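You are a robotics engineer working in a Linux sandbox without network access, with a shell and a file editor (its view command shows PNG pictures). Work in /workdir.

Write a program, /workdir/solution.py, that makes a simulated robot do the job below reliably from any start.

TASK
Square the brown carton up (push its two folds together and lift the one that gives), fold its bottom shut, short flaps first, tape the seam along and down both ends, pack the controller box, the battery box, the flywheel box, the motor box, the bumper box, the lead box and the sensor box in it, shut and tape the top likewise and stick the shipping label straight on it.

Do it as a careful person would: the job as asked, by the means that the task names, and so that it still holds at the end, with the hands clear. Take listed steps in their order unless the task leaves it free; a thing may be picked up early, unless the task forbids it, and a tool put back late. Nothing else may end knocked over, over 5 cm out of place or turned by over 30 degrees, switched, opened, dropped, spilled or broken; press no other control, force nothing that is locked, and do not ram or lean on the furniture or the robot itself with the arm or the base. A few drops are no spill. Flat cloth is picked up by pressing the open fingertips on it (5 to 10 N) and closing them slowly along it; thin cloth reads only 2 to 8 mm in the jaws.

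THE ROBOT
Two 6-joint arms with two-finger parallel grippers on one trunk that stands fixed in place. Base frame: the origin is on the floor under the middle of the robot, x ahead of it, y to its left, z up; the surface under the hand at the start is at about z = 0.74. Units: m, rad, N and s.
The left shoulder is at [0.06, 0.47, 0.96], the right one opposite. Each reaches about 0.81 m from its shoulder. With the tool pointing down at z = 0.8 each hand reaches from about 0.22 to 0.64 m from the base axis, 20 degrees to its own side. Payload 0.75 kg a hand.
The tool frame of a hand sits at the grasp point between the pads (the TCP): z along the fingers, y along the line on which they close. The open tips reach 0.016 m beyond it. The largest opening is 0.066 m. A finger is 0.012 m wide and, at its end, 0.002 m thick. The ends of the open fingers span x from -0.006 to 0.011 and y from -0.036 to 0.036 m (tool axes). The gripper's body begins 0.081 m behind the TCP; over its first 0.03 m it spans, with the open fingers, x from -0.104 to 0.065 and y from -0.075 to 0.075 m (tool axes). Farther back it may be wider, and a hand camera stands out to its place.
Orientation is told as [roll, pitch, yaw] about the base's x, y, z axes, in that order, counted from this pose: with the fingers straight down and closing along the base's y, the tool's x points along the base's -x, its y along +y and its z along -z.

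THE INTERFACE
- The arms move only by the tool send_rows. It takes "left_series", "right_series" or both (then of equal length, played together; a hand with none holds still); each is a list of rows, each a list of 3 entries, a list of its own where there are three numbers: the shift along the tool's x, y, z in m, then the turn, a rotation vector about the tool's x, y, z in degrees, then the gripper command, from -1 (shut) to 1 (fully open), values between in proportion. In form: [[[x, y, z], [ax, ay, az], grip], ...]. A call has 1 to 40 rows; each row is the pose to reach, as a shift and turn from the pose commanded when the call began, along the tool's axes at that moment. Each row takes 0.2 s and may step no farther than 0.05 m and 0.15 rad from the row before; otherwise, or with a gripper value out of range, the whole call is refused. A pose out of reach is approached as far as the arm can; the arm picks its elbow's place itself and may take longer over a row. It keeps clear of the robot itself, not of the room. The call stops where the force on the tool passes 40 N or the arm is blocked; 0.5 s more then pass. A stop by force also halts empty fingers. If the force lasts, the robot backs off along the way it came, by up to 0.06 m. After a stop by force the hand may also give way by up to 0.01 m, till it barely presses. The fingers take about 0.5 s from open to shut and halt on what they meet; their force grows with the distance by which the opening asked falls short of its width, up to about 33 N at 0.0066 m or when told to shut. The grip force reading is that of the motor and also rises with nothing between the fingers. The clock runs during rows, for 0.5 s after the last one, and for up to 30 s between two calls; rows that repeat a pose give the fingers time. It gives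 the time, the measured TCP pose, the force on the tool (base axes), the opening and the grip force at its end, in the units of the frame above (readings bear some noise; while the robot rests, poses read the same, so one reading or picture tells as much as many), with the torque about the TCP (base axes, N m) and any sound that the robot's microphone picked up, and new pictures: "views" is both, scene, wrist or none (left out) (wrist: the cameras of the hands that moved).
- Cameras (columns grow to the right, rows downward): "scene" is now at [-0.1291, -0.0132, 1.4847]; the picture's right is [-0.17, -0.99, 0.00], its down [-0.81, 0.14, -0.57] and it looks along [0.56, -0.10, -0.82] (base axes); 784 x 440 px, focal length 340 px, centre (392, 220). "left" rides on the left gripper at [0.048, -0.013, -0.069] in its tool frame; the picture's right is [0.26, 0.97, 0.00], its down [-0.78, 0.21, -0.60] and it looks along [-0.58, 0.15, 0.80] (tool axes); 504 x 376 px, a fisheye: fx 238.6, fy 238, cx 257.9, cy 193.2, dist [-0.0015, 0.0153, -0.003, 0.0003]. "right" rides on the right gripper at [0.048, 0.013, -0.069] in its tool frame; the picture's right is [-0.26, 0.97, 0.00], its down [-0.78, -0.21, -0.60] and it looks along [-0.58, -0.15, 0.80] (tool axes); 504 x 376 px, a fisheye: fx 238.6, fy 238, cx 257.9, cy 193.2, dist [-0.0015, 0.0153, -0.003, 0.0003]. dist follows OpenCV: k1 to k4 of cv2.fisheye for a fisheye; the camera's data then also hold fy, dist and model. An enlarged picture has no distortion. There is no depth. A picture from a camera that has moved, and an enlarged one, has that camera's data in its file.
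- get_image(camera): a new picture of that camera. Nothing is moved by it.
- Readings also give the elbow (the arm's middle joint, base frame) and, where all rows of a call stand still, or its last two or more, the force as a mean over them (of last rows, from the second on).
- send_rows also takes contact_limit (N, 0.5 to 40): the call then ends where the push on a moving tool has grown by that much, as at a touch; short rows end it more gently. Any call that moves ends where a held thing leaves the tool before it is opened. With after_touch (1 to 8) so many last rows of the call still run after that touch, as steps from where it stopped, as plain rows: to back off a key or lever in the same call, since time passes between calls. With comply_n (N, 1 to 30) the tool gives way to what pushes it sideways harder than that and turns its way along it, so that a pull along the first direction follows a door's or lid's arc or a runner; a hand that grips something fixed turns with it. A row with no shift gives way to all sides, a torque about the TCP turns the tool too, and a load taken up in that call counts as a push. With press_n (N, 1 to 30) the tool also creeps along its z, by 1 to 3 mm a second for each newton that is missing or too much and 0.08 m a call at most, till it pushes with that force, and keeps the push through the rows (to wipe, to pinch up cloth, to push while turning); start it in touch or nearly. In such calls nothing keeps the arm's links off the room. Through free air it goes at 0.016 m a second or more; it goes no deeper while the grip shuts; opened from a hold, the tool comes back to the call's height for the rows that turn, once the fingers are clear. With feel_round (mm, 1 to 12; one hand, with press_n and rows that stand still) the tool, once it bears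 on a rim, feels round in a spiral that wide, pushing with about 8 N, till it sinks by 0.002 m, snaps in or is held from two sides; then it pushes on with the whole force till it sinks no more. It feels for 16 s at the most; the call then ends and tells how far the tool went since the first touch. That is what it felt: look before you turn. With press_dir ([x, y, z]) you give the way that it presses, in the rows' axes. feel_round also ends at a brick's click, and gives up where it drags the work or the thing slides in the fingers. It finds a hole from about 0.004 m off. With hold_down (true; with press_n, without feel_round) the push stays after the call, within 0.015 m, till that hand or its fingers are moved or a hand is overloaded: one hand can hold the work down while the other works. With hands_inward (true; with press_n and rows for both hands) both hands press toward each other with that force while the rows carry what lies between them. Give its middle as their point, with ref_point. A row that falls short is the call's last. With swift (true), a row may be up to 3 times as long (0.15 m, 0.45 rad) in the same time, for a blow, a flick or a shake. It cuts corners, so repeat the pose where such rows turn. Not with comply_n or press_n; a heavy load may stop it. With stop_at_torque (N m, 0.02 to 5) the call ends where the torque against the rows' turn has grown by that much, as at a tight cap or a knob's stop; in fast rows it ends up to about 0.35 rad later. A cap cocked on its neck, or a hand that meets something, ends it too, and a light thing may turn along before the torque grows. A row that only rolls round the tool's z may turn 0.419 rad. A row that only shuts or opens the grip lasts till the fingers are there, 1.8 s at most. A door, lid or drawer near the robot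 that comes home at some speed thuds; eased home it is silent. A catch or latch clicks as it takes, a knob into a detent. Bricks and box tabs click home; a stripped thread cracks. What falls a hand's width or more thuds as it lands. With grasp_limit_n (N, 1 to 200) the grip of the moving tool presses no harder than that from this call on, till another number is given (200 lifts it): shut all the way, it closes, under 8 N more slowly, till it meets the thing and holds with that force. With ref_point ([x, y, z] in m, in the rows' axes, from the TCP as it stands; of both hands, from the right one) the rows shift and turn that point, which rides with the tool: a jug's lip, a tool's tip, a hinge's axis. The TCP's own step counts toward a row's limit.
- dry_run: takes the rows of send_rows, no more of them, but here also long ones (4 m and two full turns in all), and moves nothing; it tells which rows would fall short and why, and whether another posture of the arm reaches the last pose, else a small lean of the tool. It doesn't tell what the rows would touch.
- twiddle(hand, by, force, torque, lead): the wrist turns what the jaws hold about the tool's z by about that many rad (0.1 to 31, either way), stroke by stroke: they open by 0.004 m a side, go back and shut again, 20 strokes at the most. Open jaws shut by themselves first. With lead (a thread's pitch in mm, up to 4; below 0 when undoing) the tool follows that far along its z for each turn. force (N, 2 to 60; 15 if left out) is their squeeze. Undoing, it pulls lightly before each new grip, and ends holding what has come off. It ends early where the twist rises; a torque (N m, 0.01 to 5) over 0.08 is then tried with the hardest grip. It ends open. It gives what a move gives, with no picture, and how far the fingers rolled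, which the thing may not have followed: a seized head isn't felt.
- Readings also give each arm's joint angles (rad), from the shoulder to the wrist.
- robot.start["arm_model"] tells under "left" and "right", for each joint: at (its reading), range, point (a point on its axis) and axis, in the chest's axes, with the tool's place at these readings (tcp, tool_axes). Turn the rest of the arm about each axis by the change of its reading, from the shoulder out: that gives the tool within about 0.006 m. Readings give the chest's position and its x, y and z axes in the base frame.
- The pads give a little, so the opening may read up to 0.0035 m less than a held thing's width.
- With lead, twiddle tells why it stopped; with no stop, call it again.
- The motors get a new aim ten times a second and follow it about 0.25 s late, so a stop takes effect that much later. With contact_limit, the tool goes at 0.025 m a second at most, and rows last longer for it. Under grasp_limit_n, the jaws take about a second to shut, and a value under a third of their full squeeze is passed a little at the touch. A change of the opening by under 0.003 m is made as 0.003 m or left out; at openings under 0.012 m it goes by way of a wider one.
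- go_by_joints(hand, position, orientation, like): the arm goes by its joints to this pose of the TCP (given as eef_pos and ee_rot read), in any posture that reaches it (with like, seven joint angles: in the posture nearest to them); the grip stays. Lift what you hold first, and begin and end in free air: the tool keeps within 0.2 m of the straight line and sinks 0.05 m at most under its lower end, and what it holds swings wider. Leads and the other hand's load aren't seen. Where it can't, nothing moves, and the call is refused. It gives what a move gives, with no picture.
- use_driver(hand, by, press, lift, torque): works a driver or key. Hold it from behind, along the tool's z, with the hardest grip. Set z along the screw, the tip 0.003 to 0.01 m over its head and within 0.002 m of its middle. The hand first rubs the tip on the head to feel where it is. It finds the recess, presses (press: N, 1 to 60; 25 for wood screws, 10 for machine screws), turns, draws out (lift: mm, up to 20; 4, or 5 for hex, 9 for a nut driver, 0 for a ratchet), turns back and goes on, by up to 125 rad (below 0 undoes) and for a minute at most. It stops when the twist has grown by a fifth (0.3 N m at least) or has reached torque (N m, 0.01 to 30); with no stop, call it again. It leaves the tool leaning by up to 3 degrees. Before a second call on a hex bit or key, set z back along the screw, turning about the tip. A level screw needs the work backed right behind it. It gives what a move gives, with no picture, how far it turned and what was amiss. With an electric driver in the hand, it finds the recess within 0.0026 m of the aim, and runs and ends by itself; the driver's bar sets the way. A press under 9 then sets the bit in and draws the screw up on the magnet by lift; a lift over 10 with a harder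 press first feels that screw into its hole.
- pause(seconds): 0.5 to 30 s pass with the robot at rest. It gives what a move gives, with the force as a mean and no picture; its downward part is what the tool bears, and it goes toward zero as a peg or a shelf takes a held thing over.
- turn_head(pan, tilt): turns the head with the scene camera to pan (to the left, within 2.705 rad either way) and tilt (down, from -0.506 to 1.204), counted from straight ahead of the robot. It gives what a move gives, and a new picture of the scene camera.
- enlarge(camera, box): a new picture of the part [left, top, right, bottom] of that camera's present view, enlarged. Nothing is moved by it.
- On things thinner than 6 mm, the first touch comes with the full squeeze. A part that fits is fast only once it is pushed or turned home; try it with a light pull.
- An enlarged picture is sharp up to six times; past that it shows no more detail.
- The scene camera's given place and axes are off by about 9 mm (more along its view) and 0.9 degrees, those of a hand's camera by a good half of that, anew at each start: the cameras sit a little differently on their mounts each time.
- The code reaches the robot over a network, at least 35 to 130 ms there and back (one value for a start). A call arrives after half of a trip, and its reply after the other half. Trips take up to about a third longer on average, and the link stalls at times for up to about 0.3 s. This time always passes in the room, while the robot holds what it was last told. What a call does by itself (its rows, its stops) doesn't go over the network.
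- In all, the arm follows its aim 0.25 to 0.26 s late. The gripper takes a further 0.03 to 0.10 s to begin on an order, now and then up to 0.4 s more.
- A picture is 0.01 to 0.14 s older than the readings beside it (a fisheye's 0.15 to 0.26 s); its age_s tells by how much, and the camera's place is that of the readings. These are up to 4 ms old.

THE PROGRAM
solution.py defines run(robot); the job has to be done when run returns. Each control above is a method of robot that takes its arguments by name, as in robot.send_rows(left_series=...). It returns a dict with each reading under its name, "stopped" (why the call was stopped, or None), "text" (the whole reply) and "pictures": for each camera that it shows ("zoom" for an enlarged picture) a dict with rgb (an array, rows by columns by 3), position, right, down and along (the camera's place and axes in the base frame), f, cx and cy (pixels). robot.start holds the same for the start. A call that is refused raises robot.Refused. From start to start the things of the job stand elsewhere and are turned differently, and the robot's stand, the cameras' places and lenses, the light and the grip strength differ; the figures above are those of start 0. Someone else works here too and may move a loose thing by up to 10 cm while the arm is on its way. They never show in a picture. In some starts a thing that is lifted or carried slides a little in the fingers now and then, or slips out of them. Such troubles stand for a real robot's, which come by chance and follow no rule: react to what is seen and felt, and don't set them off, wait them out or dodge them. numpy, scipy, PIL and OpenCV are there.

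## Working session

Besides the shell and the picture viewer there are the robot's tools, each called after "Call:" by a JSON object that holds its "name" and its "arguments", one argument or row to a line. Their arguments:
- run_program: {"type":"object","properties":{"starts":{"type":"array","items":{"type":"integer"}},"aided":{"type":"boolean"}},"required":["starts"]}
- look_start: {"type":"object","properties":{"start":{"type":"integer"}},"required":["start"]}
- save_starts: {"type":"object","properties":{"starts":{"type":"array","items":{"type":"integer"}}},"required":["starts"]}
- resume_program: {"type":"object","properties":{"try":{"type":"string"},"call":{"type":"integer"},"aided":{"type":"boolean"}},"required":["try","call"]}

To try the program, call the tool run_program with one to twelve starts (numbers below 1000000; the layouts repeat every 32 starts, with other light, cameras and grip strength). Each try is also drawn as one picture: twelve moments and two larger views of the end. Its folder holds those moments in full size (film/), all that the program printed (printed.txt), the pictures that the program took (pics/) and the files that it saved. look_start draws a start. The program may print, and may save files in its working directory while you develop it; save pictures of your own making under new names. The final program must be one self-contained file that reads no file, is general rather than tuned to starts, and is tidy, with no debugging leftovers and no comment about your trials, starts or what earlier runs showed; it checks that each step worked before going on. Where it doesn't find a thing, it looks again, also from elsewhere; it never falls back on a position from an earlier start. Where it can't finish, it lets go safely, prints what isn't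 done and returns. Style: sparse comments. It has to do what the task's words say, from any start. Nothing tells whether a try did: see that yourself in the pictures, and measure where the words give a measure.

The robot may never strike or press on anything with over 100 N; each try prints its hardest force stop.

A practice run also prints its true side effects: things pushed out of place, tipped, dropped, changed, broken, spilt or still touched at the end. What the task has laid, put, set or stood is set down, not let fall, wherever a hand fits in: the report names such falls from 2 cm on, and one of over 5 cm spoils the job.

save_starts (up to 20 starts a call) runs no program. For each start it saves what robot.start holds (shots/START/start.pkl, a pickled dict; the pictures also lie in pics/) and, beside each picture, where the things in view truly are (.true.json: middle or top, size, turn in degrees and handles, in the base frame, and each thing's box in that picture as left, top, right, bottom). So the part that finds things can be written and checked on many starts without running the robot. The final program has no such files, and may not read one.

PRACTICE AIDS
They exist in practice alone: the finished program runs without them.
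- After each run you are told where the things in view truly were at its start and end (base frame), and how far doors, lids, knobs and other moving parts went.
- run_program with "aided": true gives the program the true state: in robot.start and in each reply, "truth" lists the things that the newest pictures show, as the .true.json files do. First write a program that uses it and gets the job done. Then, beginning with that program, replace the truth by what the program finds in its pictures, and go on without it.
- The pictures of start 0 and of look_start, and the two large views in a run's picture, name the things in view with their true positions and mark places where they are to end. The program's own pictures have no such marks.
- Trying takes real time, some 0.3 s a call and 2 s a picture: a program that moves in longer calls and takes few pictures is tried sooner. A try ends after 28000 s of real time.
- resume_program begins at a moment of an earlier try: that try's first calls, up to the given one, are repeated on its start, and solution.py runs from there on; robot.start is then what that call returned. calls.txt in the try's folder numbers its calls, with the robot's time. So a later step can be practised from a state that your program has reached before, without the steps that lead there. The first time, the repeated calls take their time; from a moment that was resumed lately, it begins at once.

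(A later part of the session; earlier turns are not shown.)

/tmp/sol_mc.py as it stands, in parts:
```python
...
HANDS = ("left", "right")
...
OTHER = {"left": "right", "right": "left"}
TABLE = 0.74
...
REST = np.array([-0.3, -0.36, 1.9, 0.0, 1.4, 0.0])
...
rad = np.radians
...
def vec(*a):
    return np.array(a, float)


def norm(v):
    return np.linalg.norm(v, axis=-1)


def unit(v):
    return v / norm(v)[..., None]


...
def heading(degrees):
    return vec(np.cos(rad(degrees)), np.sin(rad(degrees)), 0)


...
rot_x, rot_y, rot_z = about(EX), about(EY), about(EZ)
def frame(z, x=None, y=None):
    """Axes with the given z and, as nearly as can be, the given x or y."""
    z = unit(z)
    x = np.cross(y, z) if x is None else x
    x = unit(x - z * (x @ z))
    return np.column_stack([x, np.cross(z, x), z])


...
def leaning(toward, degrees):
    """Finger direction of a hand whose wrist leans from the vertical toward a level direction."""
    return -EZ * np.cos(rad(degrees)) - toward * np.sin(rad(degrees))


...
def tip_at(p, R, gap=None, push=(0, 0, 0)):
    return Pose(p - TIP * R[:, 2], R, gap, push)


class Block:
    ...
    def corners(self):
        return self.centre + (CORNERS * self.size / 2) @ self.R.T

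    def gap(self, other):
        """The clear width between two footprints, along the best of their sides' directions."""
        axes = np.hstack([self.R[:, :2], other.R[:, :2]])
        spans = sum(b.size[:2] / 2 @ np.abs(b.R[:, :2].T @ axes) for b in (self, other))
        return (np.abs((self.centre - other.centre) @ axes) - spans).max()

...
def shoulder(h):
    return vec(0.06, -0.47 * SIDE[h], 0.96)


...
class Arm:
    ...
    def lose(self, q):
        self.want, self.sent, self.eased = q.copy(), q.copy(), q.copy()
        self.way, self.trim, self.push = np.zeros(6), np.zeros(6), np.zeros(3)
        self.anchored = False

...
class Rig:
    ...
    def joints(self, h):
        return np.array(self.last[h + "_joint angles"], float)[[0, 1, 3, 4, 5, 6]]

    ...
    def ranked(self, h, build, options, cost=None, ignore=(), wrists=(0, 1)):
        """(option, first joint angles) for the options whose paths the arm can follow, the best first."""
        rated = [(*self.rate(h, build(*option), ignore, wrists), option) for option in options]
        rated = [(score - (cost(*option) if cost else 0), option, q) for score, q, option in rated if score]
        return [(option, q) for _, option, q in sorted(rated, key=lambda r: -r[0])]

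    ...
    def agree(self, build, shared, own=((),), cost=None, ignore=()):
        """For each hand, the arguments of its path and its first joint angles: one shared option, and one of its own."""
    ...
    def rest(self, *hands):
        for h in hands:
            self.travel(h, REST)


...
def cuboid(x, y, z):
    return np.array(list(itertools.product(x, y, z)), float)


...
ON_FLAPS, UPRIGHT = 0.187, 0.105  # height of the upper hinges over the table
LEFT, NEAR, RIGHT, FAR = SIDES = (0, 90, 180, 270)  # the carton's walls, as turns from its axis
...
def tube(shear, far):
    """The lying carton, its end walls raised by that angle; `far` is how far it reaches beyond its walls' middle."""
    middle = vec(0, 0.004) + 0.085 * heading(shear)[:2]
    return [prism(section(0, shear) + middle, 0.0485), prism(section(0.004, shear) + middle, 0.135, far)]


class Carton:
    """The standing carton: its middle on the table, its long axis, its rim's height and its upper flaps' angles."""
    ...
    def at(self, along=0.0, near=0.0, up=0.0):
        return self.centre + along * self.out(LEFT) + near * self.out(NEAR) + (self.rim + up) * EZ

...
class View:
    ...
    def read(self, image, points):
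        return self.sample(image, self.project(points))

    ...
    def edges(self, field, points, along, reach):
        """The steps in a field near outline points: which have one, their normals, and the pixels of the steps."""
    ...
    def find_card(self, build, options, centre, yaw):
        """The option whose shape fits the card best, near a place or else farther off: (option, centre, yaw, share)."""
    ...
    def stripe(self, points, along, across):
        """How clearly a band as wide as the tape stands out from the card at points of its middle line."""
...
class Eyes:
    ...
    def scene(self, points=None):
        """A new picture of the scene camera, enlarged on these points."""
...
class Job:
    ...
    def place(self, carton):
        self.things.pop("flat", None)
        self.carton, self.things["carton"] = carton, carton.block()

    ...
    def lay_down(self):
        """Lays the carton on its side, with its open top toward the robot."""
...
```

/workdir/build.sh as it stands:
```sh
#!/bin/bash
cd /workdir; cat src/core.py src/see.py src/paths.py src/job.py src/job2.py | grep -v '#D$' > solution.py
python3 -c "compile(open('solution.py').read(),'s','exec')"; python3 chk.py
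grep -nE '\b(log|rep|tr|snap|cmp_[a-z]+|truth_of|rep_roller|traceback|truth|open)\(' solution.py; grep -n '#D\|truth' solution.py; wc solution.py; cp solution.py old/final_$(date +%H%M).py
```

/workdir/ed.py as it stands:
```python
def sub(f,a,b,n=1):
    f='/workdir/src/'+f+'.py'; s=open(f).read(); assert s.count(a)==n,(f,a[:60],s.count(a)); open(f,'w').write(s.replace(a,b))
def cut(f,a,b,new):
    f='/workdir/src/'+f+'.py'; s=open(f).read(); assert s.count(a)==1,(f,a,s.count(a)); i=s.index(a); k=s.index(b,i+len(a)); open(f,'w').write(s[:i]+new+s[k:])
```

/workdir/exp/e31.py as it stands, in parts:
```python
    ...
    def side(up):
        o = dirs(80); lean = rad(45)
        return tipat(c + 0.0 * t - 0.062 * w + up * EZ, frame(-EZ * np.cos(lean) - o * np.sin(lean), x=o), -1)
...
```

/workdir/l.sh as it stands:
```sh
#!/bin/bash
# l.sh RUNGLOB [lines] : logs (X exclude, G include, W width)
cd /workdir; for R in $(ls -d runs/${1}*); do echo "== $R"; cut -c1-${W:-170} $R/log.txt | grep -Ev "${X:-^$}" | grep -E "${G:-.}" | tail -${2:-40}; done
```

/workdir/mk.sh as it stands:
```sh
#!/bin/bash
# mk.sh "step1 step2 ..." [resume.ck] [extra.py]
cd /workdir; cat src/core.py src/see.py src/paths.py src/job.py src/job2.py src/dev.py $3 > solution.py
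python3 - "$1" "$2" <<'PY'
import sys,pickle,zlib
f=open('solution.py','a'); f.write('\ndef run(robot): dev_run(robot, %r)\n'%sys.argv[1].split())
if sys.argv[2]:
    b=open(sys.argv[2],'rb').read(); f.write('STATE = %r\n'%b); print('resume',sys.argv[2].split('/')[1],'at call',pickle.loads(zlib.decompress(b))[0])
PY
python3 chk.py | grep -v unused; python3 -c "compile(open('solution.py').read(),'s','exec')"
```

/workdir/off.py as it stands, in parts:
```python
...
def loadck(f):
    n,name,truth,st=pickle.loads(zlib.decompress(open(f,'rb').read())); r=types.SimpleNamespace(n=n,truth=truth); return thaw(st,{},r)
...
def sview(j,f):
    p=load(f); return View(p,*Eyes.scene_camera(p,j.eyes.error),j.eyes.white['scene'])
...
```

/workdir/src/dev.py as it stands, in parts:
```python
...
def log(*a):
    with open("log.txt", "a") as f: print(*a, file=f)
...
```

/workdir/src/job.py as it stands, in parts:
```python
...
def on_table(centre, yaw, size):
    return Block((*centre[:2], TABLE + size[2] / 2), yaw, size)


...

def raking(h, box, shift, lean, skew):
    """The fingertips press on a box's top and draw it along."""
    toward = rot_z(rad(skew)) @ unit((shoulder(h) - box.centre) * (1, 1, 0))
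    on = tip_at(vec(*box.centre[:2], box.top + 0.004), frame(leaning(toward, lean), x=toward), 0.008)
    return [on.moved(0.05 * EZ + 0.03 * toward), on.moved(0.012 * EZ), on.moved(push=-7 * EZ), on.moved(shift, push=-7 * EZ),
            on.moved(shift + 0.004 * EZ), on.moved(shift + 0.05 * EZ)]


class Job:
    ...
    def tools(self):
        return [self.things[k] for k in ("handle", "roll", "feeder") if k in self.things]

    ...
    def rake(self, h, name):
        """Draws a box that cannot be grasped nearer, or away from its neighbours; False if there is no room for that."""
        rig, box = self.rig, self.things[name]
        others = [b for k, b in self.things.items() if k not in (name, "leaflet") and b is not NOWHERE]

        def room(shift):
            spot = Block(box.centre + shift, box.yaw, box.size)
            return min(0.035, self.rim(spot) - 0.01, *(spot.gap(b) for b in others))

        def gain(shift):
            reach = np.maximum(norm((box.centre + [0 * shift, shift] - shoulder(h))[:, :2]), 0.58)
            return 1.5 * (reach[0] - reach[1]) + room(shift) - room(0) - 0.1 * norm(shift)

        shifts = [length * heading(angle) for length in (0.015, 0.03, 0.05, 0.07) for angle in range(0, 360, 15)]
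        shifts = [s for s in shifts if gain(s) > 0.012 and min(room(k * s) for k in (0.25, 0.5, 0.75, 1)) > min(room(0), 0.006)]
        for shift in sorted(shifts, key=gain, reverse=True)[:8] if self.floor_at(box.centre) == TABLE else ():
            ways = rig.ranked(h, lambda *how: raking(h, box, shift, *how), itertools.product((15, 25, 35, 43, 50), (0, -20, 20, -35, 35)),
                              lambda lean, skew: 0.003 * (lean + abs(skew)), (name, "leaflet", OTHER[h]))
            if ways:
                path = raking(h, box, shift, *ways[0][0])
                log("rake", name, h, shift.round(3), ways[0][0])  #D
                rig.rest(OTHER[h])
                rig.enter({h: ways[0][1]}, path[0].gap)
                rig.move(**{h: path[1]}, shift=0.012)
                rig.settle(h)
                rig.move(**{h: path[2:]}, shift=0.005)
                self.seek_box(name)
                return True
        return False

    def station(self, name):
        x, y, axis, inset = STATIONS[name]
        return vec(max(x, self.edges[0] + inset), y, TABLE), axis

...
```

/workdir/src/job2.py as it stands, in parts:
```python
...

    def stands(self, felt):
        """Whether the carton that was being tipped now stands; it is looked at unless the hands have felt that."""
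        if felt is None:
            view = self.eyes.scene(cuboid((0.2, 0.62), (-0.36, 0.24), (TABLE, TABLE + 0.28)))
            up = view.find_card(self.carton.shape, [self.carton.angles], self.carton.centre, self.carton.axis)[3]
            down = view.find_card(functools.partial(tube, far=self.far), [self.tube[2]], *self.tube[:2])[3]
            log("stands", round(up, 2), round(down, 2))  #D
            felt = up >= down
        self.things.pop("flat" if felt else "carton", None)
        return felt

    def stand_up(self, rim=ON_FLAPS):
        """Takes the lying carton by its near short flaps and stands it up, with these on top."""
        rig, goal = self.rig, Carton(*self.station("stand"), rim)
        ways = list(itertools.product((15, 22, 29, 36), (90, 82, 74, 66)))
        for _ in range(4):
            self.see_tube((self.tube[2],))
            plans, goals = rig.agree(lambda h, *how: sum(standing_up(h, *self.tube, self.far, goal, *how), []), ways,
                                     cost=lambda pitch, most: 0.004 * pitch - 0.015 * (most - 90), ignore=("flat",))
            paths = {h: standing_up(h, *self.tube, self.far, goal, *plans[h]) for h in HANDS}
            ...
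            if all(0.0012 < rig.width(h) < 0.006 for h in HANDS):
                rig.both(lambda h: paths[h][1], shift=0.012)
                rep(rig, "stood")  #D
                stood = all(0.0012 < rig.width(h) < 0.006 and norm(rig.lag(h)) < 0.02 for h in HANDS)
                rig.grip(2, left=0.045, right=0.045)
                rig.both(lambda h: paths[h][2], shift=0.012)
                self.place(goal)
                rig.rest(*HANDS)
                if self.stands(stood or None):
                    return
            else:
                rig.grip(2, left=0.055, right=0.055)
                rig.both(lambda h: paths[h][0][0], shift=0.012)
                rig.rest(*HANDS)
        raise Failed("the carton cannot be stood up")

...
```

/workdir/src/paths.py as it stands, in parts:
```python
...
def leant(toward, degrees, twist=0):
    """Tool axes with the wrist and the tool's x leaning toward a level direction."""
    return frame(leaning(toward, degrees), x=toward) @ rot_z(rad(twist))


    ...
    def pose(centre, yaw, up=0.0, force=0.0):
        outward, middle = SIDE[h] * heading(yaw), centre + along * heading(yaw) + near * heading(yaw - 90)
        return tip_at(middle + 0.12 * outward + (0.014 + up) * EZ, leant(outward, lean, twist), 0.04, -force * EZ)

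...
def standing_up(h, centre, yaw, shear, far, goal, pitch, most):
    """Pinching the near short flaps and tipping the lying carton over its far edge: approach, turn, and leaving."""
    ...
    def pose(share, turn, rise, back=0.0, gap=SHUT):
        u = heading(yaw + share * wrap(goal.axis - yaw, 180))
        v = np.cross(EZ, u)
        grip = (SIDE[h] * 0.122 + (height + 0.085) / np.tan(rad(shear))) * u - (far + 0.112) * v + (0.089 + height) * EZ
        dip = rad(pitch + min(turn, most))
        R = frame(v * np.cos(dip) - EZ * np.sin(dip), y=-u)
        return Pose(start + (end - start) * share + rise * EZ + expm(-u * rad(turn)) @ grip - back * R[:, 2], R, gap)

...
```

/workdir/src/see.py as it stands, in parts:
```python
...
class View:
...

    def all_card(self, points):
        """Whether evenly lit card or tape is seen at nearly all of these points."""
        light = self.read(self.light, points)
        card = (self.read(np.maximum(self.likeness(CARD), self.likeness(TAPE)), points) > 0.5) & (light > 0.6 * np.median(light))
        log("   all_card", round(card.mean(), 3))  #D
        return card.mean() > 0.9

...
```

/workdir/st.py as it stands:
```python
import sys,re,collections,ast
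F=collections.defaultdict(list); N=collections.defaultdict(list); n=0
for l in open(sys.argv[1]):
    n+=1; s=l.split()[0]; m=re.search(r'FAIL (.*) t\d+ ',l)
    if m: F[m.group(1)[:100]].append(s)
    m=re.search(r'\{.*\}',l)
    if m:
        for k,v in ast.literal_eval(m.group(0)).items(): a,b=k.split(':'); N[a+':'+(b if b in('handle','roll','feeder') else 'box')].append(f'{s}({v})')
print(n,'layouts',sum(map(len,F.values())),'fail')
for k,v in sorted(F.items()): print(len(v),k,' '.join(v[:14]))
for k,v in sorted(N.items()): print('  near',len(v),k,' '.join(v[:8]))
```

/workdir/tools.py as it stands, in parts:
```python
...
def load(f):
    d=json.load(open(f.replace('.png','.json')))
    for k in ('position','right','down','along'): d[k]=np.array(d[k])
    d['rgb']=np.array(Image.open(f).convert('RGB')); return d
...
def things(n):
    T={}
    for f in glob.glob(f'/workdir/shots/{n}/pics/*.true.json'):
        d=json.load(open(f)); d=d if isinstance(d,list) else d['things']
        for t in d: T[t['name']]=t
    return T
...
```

```bash
cd /workdir && cat > /tmp/a.py <<'E'
from off import *
import functools
out=pickle.load(open('/tmp/st.pk','rb'))
rows=[]
for d,fs in out:
    j=loadck(d+'/lay_down.ck'); r=[]
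    for f in fs[:2]:
        v=sview(j,f); w=j.carton
        _,c,ax,share=v.find_card(w.shape,[w.angles],w.centre,w.axis)
        k=Carton(c,ax,w.rim)
        s=v.stripe(np.array([k.at(a) for a in np.linspace(-.108,.108,12)]),k.out(LEFT),k.out(NEAR))
        r+=[((s>.15)&(s<.9)).sum()]
    rows.append(r)
print(np.sort(rows,0).T, w.angles)
E
python3 /tmp/a.py
cat > /tmp/b.py <<'E'
from off import *
rng=np.random.default_rng(0)
ways = list(itertools.product((15, 22, 29, 36), (90, 82, 74, 66)))
for ckn,rim in (('square',ON_FLAPS),('lay_down',UPRIGHT)):
    bad=[];n=0
    for d in ('137_start32','137_start57','137_start70'):
        j=loadck(f'runs/{d}/{ckn}.ck'); g=j.rig; g.joints=lambda h: REST
        goal=Carton(*j.station('stand'),rim)
        for _ in range(30):
            a=rng.uniform(0,360); r=rng.uniform(.04,.1); t=rng.uniform(-20,20)
            c,yaw,sh=j.tube; tb=(c+r*heading(a),yaw+t,sh)
            blk=on_table(tb[0],tb[1],(.248,.27,.1))
            if any(blk.gap(b)<0 for b in j.tools()) or blk.corners()[:,0].min()<j.edges[0]-.03: continue
            n+=1
            try: g.agree(lambda h,*how: sum(standing_up(h,*tb,j.far,goal,*how),[]),ways,ignore=('flat','carton'))
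            except Cramped: bad.append((*(tb[0][:2]*1000).round().astype(int).tolist(),round(t)))
    print(ckn,n,len(bad),bad)
E
python3 /tmp/b.py | grep -v "^agree"
```

```text
[[12 12 12 12 12 12 12 12 12 12 12 12 12 12 12 12 12 12 12 12 12 12 12 12 12 12 12 12 12 12 12]
 [ 0  0  0  0  0  0  0  0  0  0  0  0  0  0  0  0  0  0  0  0  0  0  0  0  0  0  0  0  0  0  0]] (90, 90, 90, 90)
square 45 1 [(465, -187, 18)]
lay_down 65 3 [(429, -136, 19), (491, -104, 19), (460, -118, 20)]
```

```bash
cd /workdir && grep -n "laid\|tips\b" src/job2.py | cut -c1-170; cat > /tmp/e.py <<'E'
from ed import *
sub('see','''    def all_card(self, points):
''','''    def seam(self, carton):
        """Which twelfths of a shut carton's seam show tape, from its right end on."""
        band = self.stripe(np.array([carton.at(along) for along in np.linspace(-0.108, 0.108, 12)]), carton.out(LEFT), carton.out(NEAR))
        return (band > 0.15) & (band < 0.9)

    def opens_sideways(self, centre, yaw):
        """Whether the carton shows a lit top over a dark opening, as it does when it lies on its side."""
        top = cuboid(np.linspace(-0.09, 0.09, 10), np.linspace(-0.12, 0.03, 8), (0.178,))
        opening = cuboid(np.linspace(-0.07, 0.07, 8), (-0.135,), np.linspace(0.11, 0.16, 6))
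        lit, shaded = (np.nanmedian(self.read(self.light, centre + points @ rot_z(rad(yaw)).T)) for points in (top, opening))
        return shaded < 0.88 * lit

    def all_card(self, points):
''')
cut('job2','    def stands(self, felt):','    def stand_up(self','''    def stands(self):
        """Whether the carton that was being tipped now stands. Once its bottom is shut, the outline hardly tells."""
        was, view = self.carton, self.eyes.scene(cuboid((0.2, 0.62), (-0.36, 0.24), (TABLE, TABLE + 0.28)))
        _, *standing, up = view.find_card(was.shape, [was.angles], was.centre, was.axis)
        _, *lying, down = view.find_card(functools.partial(tube, far=self.far), [self.tube[2]], *self.tube[:2])
        log("   stands", round(up, 2), round(down, 2), view.opens_sideways(*lying), view.seam(Carton(*standing, was.rim)).sum())  #D
        if was.rim == UPRIGHT:
            return not view.opens_sideways(*lying)
        return view.seam(Carton(*standing, was.rim)).sum() > 6 if min(was.angles) > 45 else up >= down

''')
sub('job2','''                if self.stands(stood or None):
                    return
''','''                if stood or self.stands():
                    return
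                del self.things["carton"]
''')
E
python3 /tmp/e.py; sed -n '/    def see_seam/,/    def taped/p;/    def lay_down/,/    def turn_upright/p' src/job2.py | grep -n "#D\|seam = \|laid\|standing" | cut -c1-200
```

```text
480:        (_, above, grasp, lifted), (laid, start) = dangling(*self.gun, self.gun_rest, *how), lays[how[1]][0]
481:        *way, down, away = laying_gun(*self.gun_home, roll, *laid)
482:        log("right_gun", how, laid)  #D
543:        raise Failed("the tape gun cannot be laid back")
699:            rep(rig, f"laid {i}")  #D
700:            tips = [rig.pose(h).tip for h in HANDS]
701:            laid = norm(tips[0] - tips[1]) > 0.195 and max(tips[0][2], tips[1][2]) < TABLE + 0.195
708:            if not self.stands(False if laid else None):
710:        raise Failed("the carton cannot be laid on its side")
7:        seam = view.stripe(np.array([carton.at(along) for along in np.linspace(-0.108, 0.108, 12)]), carton.out(LEFT), carton.out(NEAR))
8:        log("seam", seam.round(2))  #D
10:        seam = (seam > 0.15) & (seam < 0.9) & view.all_card(np.array([carton.at(*point) for point in top]))
28:            rep(rig, "squeezed"); log(norm(rig.pose("left").tip - rig.pose("right").tip))  #D
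35:            rep(rig, f"laid {i}")  #D
37:            laid = norm(tips[0] - tips[1]) > 0.195 and max(tips[0][2], tips[1][2]) < TABLE + 0.195
41:            standing = self.things.pop("carton")
43:            self.things["carton"] = standing
44:            if not self.stands(False if laid else None):
46:        raise Failed("the carton cannot be laid on its side")
```

```bash
cd /workdir && cat > /tmp/e.py <<'E'
from ed import *
sub('job2','''        seam = view.stripe(np.array([carton.at(along) for along in np.linspace(-0.108, 0.108, 12)]), carton.out(LEFT), carton.out(NEAR))
        log("seam", seam.round(2))  #D
''','')
sub('job2','''        seam = (seam > 0.15) & (seam < 0.9) & view.all_card(np.array([carton.at(*point) for point in top]))
''','''        seam = view.seam(carton) & view.all_card(np.array([carton.at(*point) for point in top]))
        log("seam", seam.astype(int))  #D
''')
sub('job2','''            tips = [rig.pose(h).tip for h in HANDS]
            laid = norm(tips[0] - tips[1]) > 0.195 and max(tips[0][2], tips[1][2]) < TABLE + 0.195
''','')
sub('job2','''            standing = self.things.pop("carton")
            rig.rest(*HANDS)
            self.things["carton"] = standing
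            if not self.stands(False if laid else None):
                return
''','''            del self.things["carton"]
            rig.rest(*HANDS)
            if not self.stands():
                return
            self.place(self.carton)
''')
sub('job','''def raking(h, box, shift, lean, skew):
    """The fingertips press on a box's top and draw it along."""
    toward = rot_z(rad(skew)) @ unit((shoulder(h) - box.centre) * (1, 1, 0))
    on = tip_at(vec(*box.centre[:2], box.top + 0.004), frame(leaning(toward, lean), x=toward), 0.008)
''','''def raking(h, box, shift, lean, twist, skew):
    """The fingertips press on a box's top and draw it along; at a low slant only a twisted hand bears on a pad."""
    toward = rot_z(rad(skew)) @ unit((shoulder(h) - box.centre) * (1, 1, 0))
    on = tip_at(vec(*box.centre[:2], box.top + 0.004), leant(toward, lean, twist), 0.008)
''')
sub('job','''            ways = rig.ranked(h, lambda *how: raking(h, box, shift, *how), itertools.product((15, 25, 35, 43, 50), (0, -20, 20, -35, 35)),
                              lambda lean, skew: 0.003 * (lean + abs(skew)), (name, "leaflet", OTHER[h]))
''','''            ways = rig.ranked(h, lambda *how: raking(h, box, shift, *how), options,
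                              lambda lean, twist, skew: 0.003 * (lean + abs(skew)), (name, "leaflet", OTHER[h]))
''')
sub('job','''        shifts = [length * heading(angle) for length in (0.015, 0.03, 0.05, 0.07) for angle in range(0, 360, 15)]
''','''        slants = [(15, 0), (25, 0), (35, 0), (41, 0), *itertools.product((43, 50, 57), (-47, 47))]
        options = [(*slant, skew) for slant in slants for skew in (0, -20, 20, -35, 35)]
        shifts = [length * heading(angle) for length in (0.015, 0.03, 0.05, 0.07) for angle in range(0, 360, 15)]
''')
E
python3 /tmp/e.py; grep -n "^def leant" src/*.py; cat > /tmp/x.py <<'E'

def reset(j):
    for h in HANDS: j.rig.arm[h].lose(j.rig.joints(h))
E
./mk.sh "reset survey1 clear1" runs/140_start79/clear.ck /tmp/x.py
```

```text
src/paths.py:5:def leant(toward, degrees, twist=0):
resume 140_start79 at call 150
undefined self top
```

Call:
{"name": "resume_program", "arguments": {
  "try": "139_start79",
  "call": 168,
  "aided": true
}}

```text
start 79: the program ran to its end; ended at 432 s after 71 calls; force stops 0; side effects: none; picture: runs/144_start79/film.png
truly, at the start (base frame, m): brown carton middle [0.417, -0.005, 0.742], turned -90.0 degrees; controller box middle [0.618, 0.073, 0.752], turned 86.0 degrees; brown carton inside top [0.372, -0.005, 0.828], turned -90.0 degrees; battery box middle [0.416, 0.372, 0.756], turned -53.0 degrees; flywheel box middle [0.635, 0.187, 0.75], turned 124.0 degrees; motor box middle [0.302, 0.339, 0.759], turned 85.0 degrees; bumper box middle [0.543, 0.321, 0.754], turned 68.0 degrees; lead box middle [0.624, -0.093, 0.753], turned 159.0 degrees; sensor box middle [0.314, 0.257, 0.751], turned 73.0 degrees; shipping label middle [0.667, -0.29, 0.815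], turned -90.0 degrees; brown carton front bottom flap middle [0.323, -0.005, 0.742], turned to 0.0 degrees (shut 90.0, open 0.0); brown carton back bottom flap middle [0.323, -0.175, 0.752], turned to 0.0 degrees (shut 90.0, open 0.0); brown carton left bottom flap middle [0.327, 0.03, 0.749], turned to 0.0 degrees (shut 90.0, open 0.0); brown carton left wall middle [0.417, 0.03, 0.749], turned to 2.0 degrees (shut 90.0, open 0.0); brown carton back wall middle [0.417, -0.175, 0.752], turned to 178.0 degrees (shut 90.0, open 0.0); brown carton left top flap middle [0.507, 0.03, 0.749], turned to 0.0 degrees (shut 90.0, open 0.0)
truly, at the end (base frame, m): brown carton middle [0.417, -0.005, 0.742], turned -90.0 degrees; controller box middle [0.489, 0.47, 0.752], turned -179.0 degrees; brown carton inside top [0.372, -0.006, 0.828], turned -90.0 degrees; battery box middle [0.416, 0.372, 0.756], turned -53.0 degrees; flywheel box middle [0.635, 0.187, 0.75], turned 124.0 degrees; motor box middle [0.302, 0.339, 0.759], turned 85.0 degrees; bumper box middle [0.543, 0.321, 0.754], turned 68.0 degrees; lead box middle [0.324, 0.483, 0.753], turned -179.0 degrees; sensor box middle [0.314, 0.257, 0.751], turned 73.0 degrees; shipping label middle [0.667, -0.29, 0.815], turned -90.0 degrees; red tape gun middle [0.436, -0.408, 0.769], turned 5.0 degrees
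truly, parts that move: brown carton front bottom flap turns from 90 (shut) to 0 (open) degrees: 0 at the start, 0 to 0 on the way, 0 at the end; brown carton back bottom flap turns from 90 (shut) to 0 (open) degrees: 0 at the start, 0 to 0 on the way, 0 at the end; brown carton left bottom flap turns from 90 (shut) to 0 (open) degrees: 0 at the start, 0 to 0.3 on the way, 0.3 at the end; brown carton left wall turns from 90 (shut) to 0 (open) degrees: 2 at the start, 2 to 2 on the way, 2 at the end; brown carton back wall turns from 90 (shut) to 0 (open) degrees: 178 at the start, 178 to 178 on the way, 178 at the end; brown carton left top flap turns from 90 (shut) to 0 (open) degrees: 0 at the start, 0 to 0 on the way, 0 at the end; brown carton front top flap turns from 90 (shut) to 0 (open) degrees: 0 at the start, 0 to 0 on the way, 0 at the end; brown carton back top flap turns from 90 (shut) to 0 (open) degrees: 0 at the start, 0 to 0 on the way, 0 at the end
```

```bash
cd /workdir && W=120 ./l.sh '144_*' 14
```

```text
== runs/144_start79
rake controller left [-0.068  0.018  0.   ] (50, -47, 20)
shift controller left (15, 38, 0) [0.37  0.    0.763] 30
   see controller near [-8. -5.  0.] yaw 1 share 0.95
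   grasp controller left (15, 38, 0) finger-truth y -8 box [-7. -4.  0.] lag [1. 1. 1.] w 0.2
   lowered -4 [ 1.  2. -3.]
   see controller put [-8. -2.  0.] yaw 8 share 1.00
shift controller left (0, 0, 0) [0.481 0.465 0.752] 180
   see controller near [-7. -1.  0.] yaw -0 share 1.00
   grasp controller left (0, 0, 0) finger-truth y -1 box [-7. -2.  0.] lag [-0.  0.  1.] w -2.0
   lowered -4 [-2. -3. -5.]
   see controller put [-8. -5.  0.] yaw -1 share 1.00
survey con[-6. -2.]1 bat[-7. -2.]0 fly[-6. -1.]-0 mot[-7. -3.]1 bum[-6. -2.]0 lea[-7. -3.]2 sen[-7. -2.]-0 gun[-4.  3.]1
CK clear1 #221 t=430
DONE
```

```bash
cd /workdir && sed -n 5,13p src/see.py | cut -c1-60; grep -h "held shift" -A3 runs/1[1-3]*/log.txt | grep " put " | sed 's/\[/ /; s/\]/ /' | awk '{n++; if ($6<-8 || $6>14 || $10>0.018 || $4*$4+$5*$5>600) printf "%s(%s %s %s|%s) ", $2,$4,$5,$6,$10} END {print n}'
```

```text
BOXES = {  # size, and hue as (red - green, green - blue) of
    "controller": ((0.078, 0.052, 0.024), (-0.18, -0.43)),
    "battery": ((0.088, 0.042, 0.032), (0.18, 0.60)),
    "flywheel": ((0.056, 0.056, 0.020), None),
    "motor": ((0.050, 0.050, 0.038), (0.65, 0.03)),
    "bumper": ((0.064, 0.044, 0.028), (0.47, 0.32)),
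    "lead": ((0.070, 0.040, 0.026), (-0.47, 0.33)),
    "sensor": ((0.052, 0.038, 0.022), (0.24, -0.42)),
}
sensor(-2. 1. 0.|1.00) sensor(3. -1. 0.|1.00) sensor(2. -2. 0.|1.00) sensor(2. -3. 0.|1.00) sensor(3. -2. 0.|1.00) sensor(2. -2. 0.|1.00) sensor(1. -2. 0.|1.00) sensor(0. -3. 0.|1.00) sensor(1. -1. 0.|1.00) flywheel(-3. -4. 0.|1.00) flywheel(-2. -5. 0.|1.00) sensor(0. -2. 0.|1.00) flywheel(3. -1. 0.|1.00) flywheel(-2. 0. 0.|1.00) motor(5. 2. 8.|0.02) sensor(8. 3. 27.|-0.02) battery(7. -1. -2.|0.03) flywheel(9. 4. -13.|0.02) motor(52. -56. 37.|0.01) bumper(-2. 17. -39.|0.03) lead(9. 1. -9.|0.01) sensor(5. 3. 31.|-0.01) 394
```

```bash
cd /workdir && cat > /tmp/a.py <<'E'
from off import *
out=pickle.load(open('/tmp/st.pk','rb'))
res=[]
for d,fs in out[:12]:
    a,b,c=[loadck(d+'/'+k+'.ck') for k in ('tape_bottom2','lay_down','turn_upright')]
    r=[]
    for j,f in ((b,fs[0]),(b,fs[1]),(c,fs[1]),(c,fs[2])):
        j.eyes.scene=lambda *_: sview(j,f)
        r.append(int(j.stands()))
    res.append(''.join(map(str,r)))
print(res)
E
./mk.sh "$(cat ALL)"; python3 /tmp/a.py | tail -1; (python3 mc.py 'range(1030,1060)' > /tmp/x.txt 2>&1; python3 st.py /tmp/x.txt | tail -5); cp -r src old/src_145; ./build.sh
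```

```text
undefined self top
['1001', '1001', '1001', '1001', '1001', '1001', '1001', '1001', '1001', '1001', '1001', '1001']
30 layouts 30 fail
30 8 lay_down>stands AttributeError("'FView' object has no attribute 'seam'") 1030 1031 1032 1033 1034 1035 1036 1037 1038 1039 1040 1041 1042 1043
undefined self top
900:            logs = np.log([self.read(self.rgb[..., k], points[:, None] + patch).mean(1) for k in range(3)]).T
  2664  16724 138663 solution.py
```

```bash
cd /workdir && sed -i 's/^class FView.*:$/&\n    def seam(s, c): return np.zeros(12, bool)\n    def opens_sideways(s, *a): return False/' mc.py && grep -n -A3 "^class FView" mc.py | cut -c1-120; head -3 mc.py | cut -c1-200; (python3 mc.py 'range(1030,1050)' > /tmp/x.txt 2>&1; python3 st.py /tmp/x.txt | tail -5); ./build.sh
```

```text
47:class FView:
48-    def seam(s, c): return np.zeros(12, bool)
49-    def opens_sideways(s, *a): return False
50-    def __init__(s,j): s.j=j
# whole job on a kinematic stand-in with perfect sight: finds layouts that the planning cannot handle
import os; os.environ['OMP_NUM_THREADS']=os.environ['OPENBLAS_NUM_THREADS']='1'
import io,sys,pickle,types,time,traceback
20 layouts 0 fail
undefined self top
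900:            logs = np.log([self.read(self.rgb[..., k], points[:, None] + patch).mean(1) for k in range(3)]).T
  2664  16724 138663 solution.py
```

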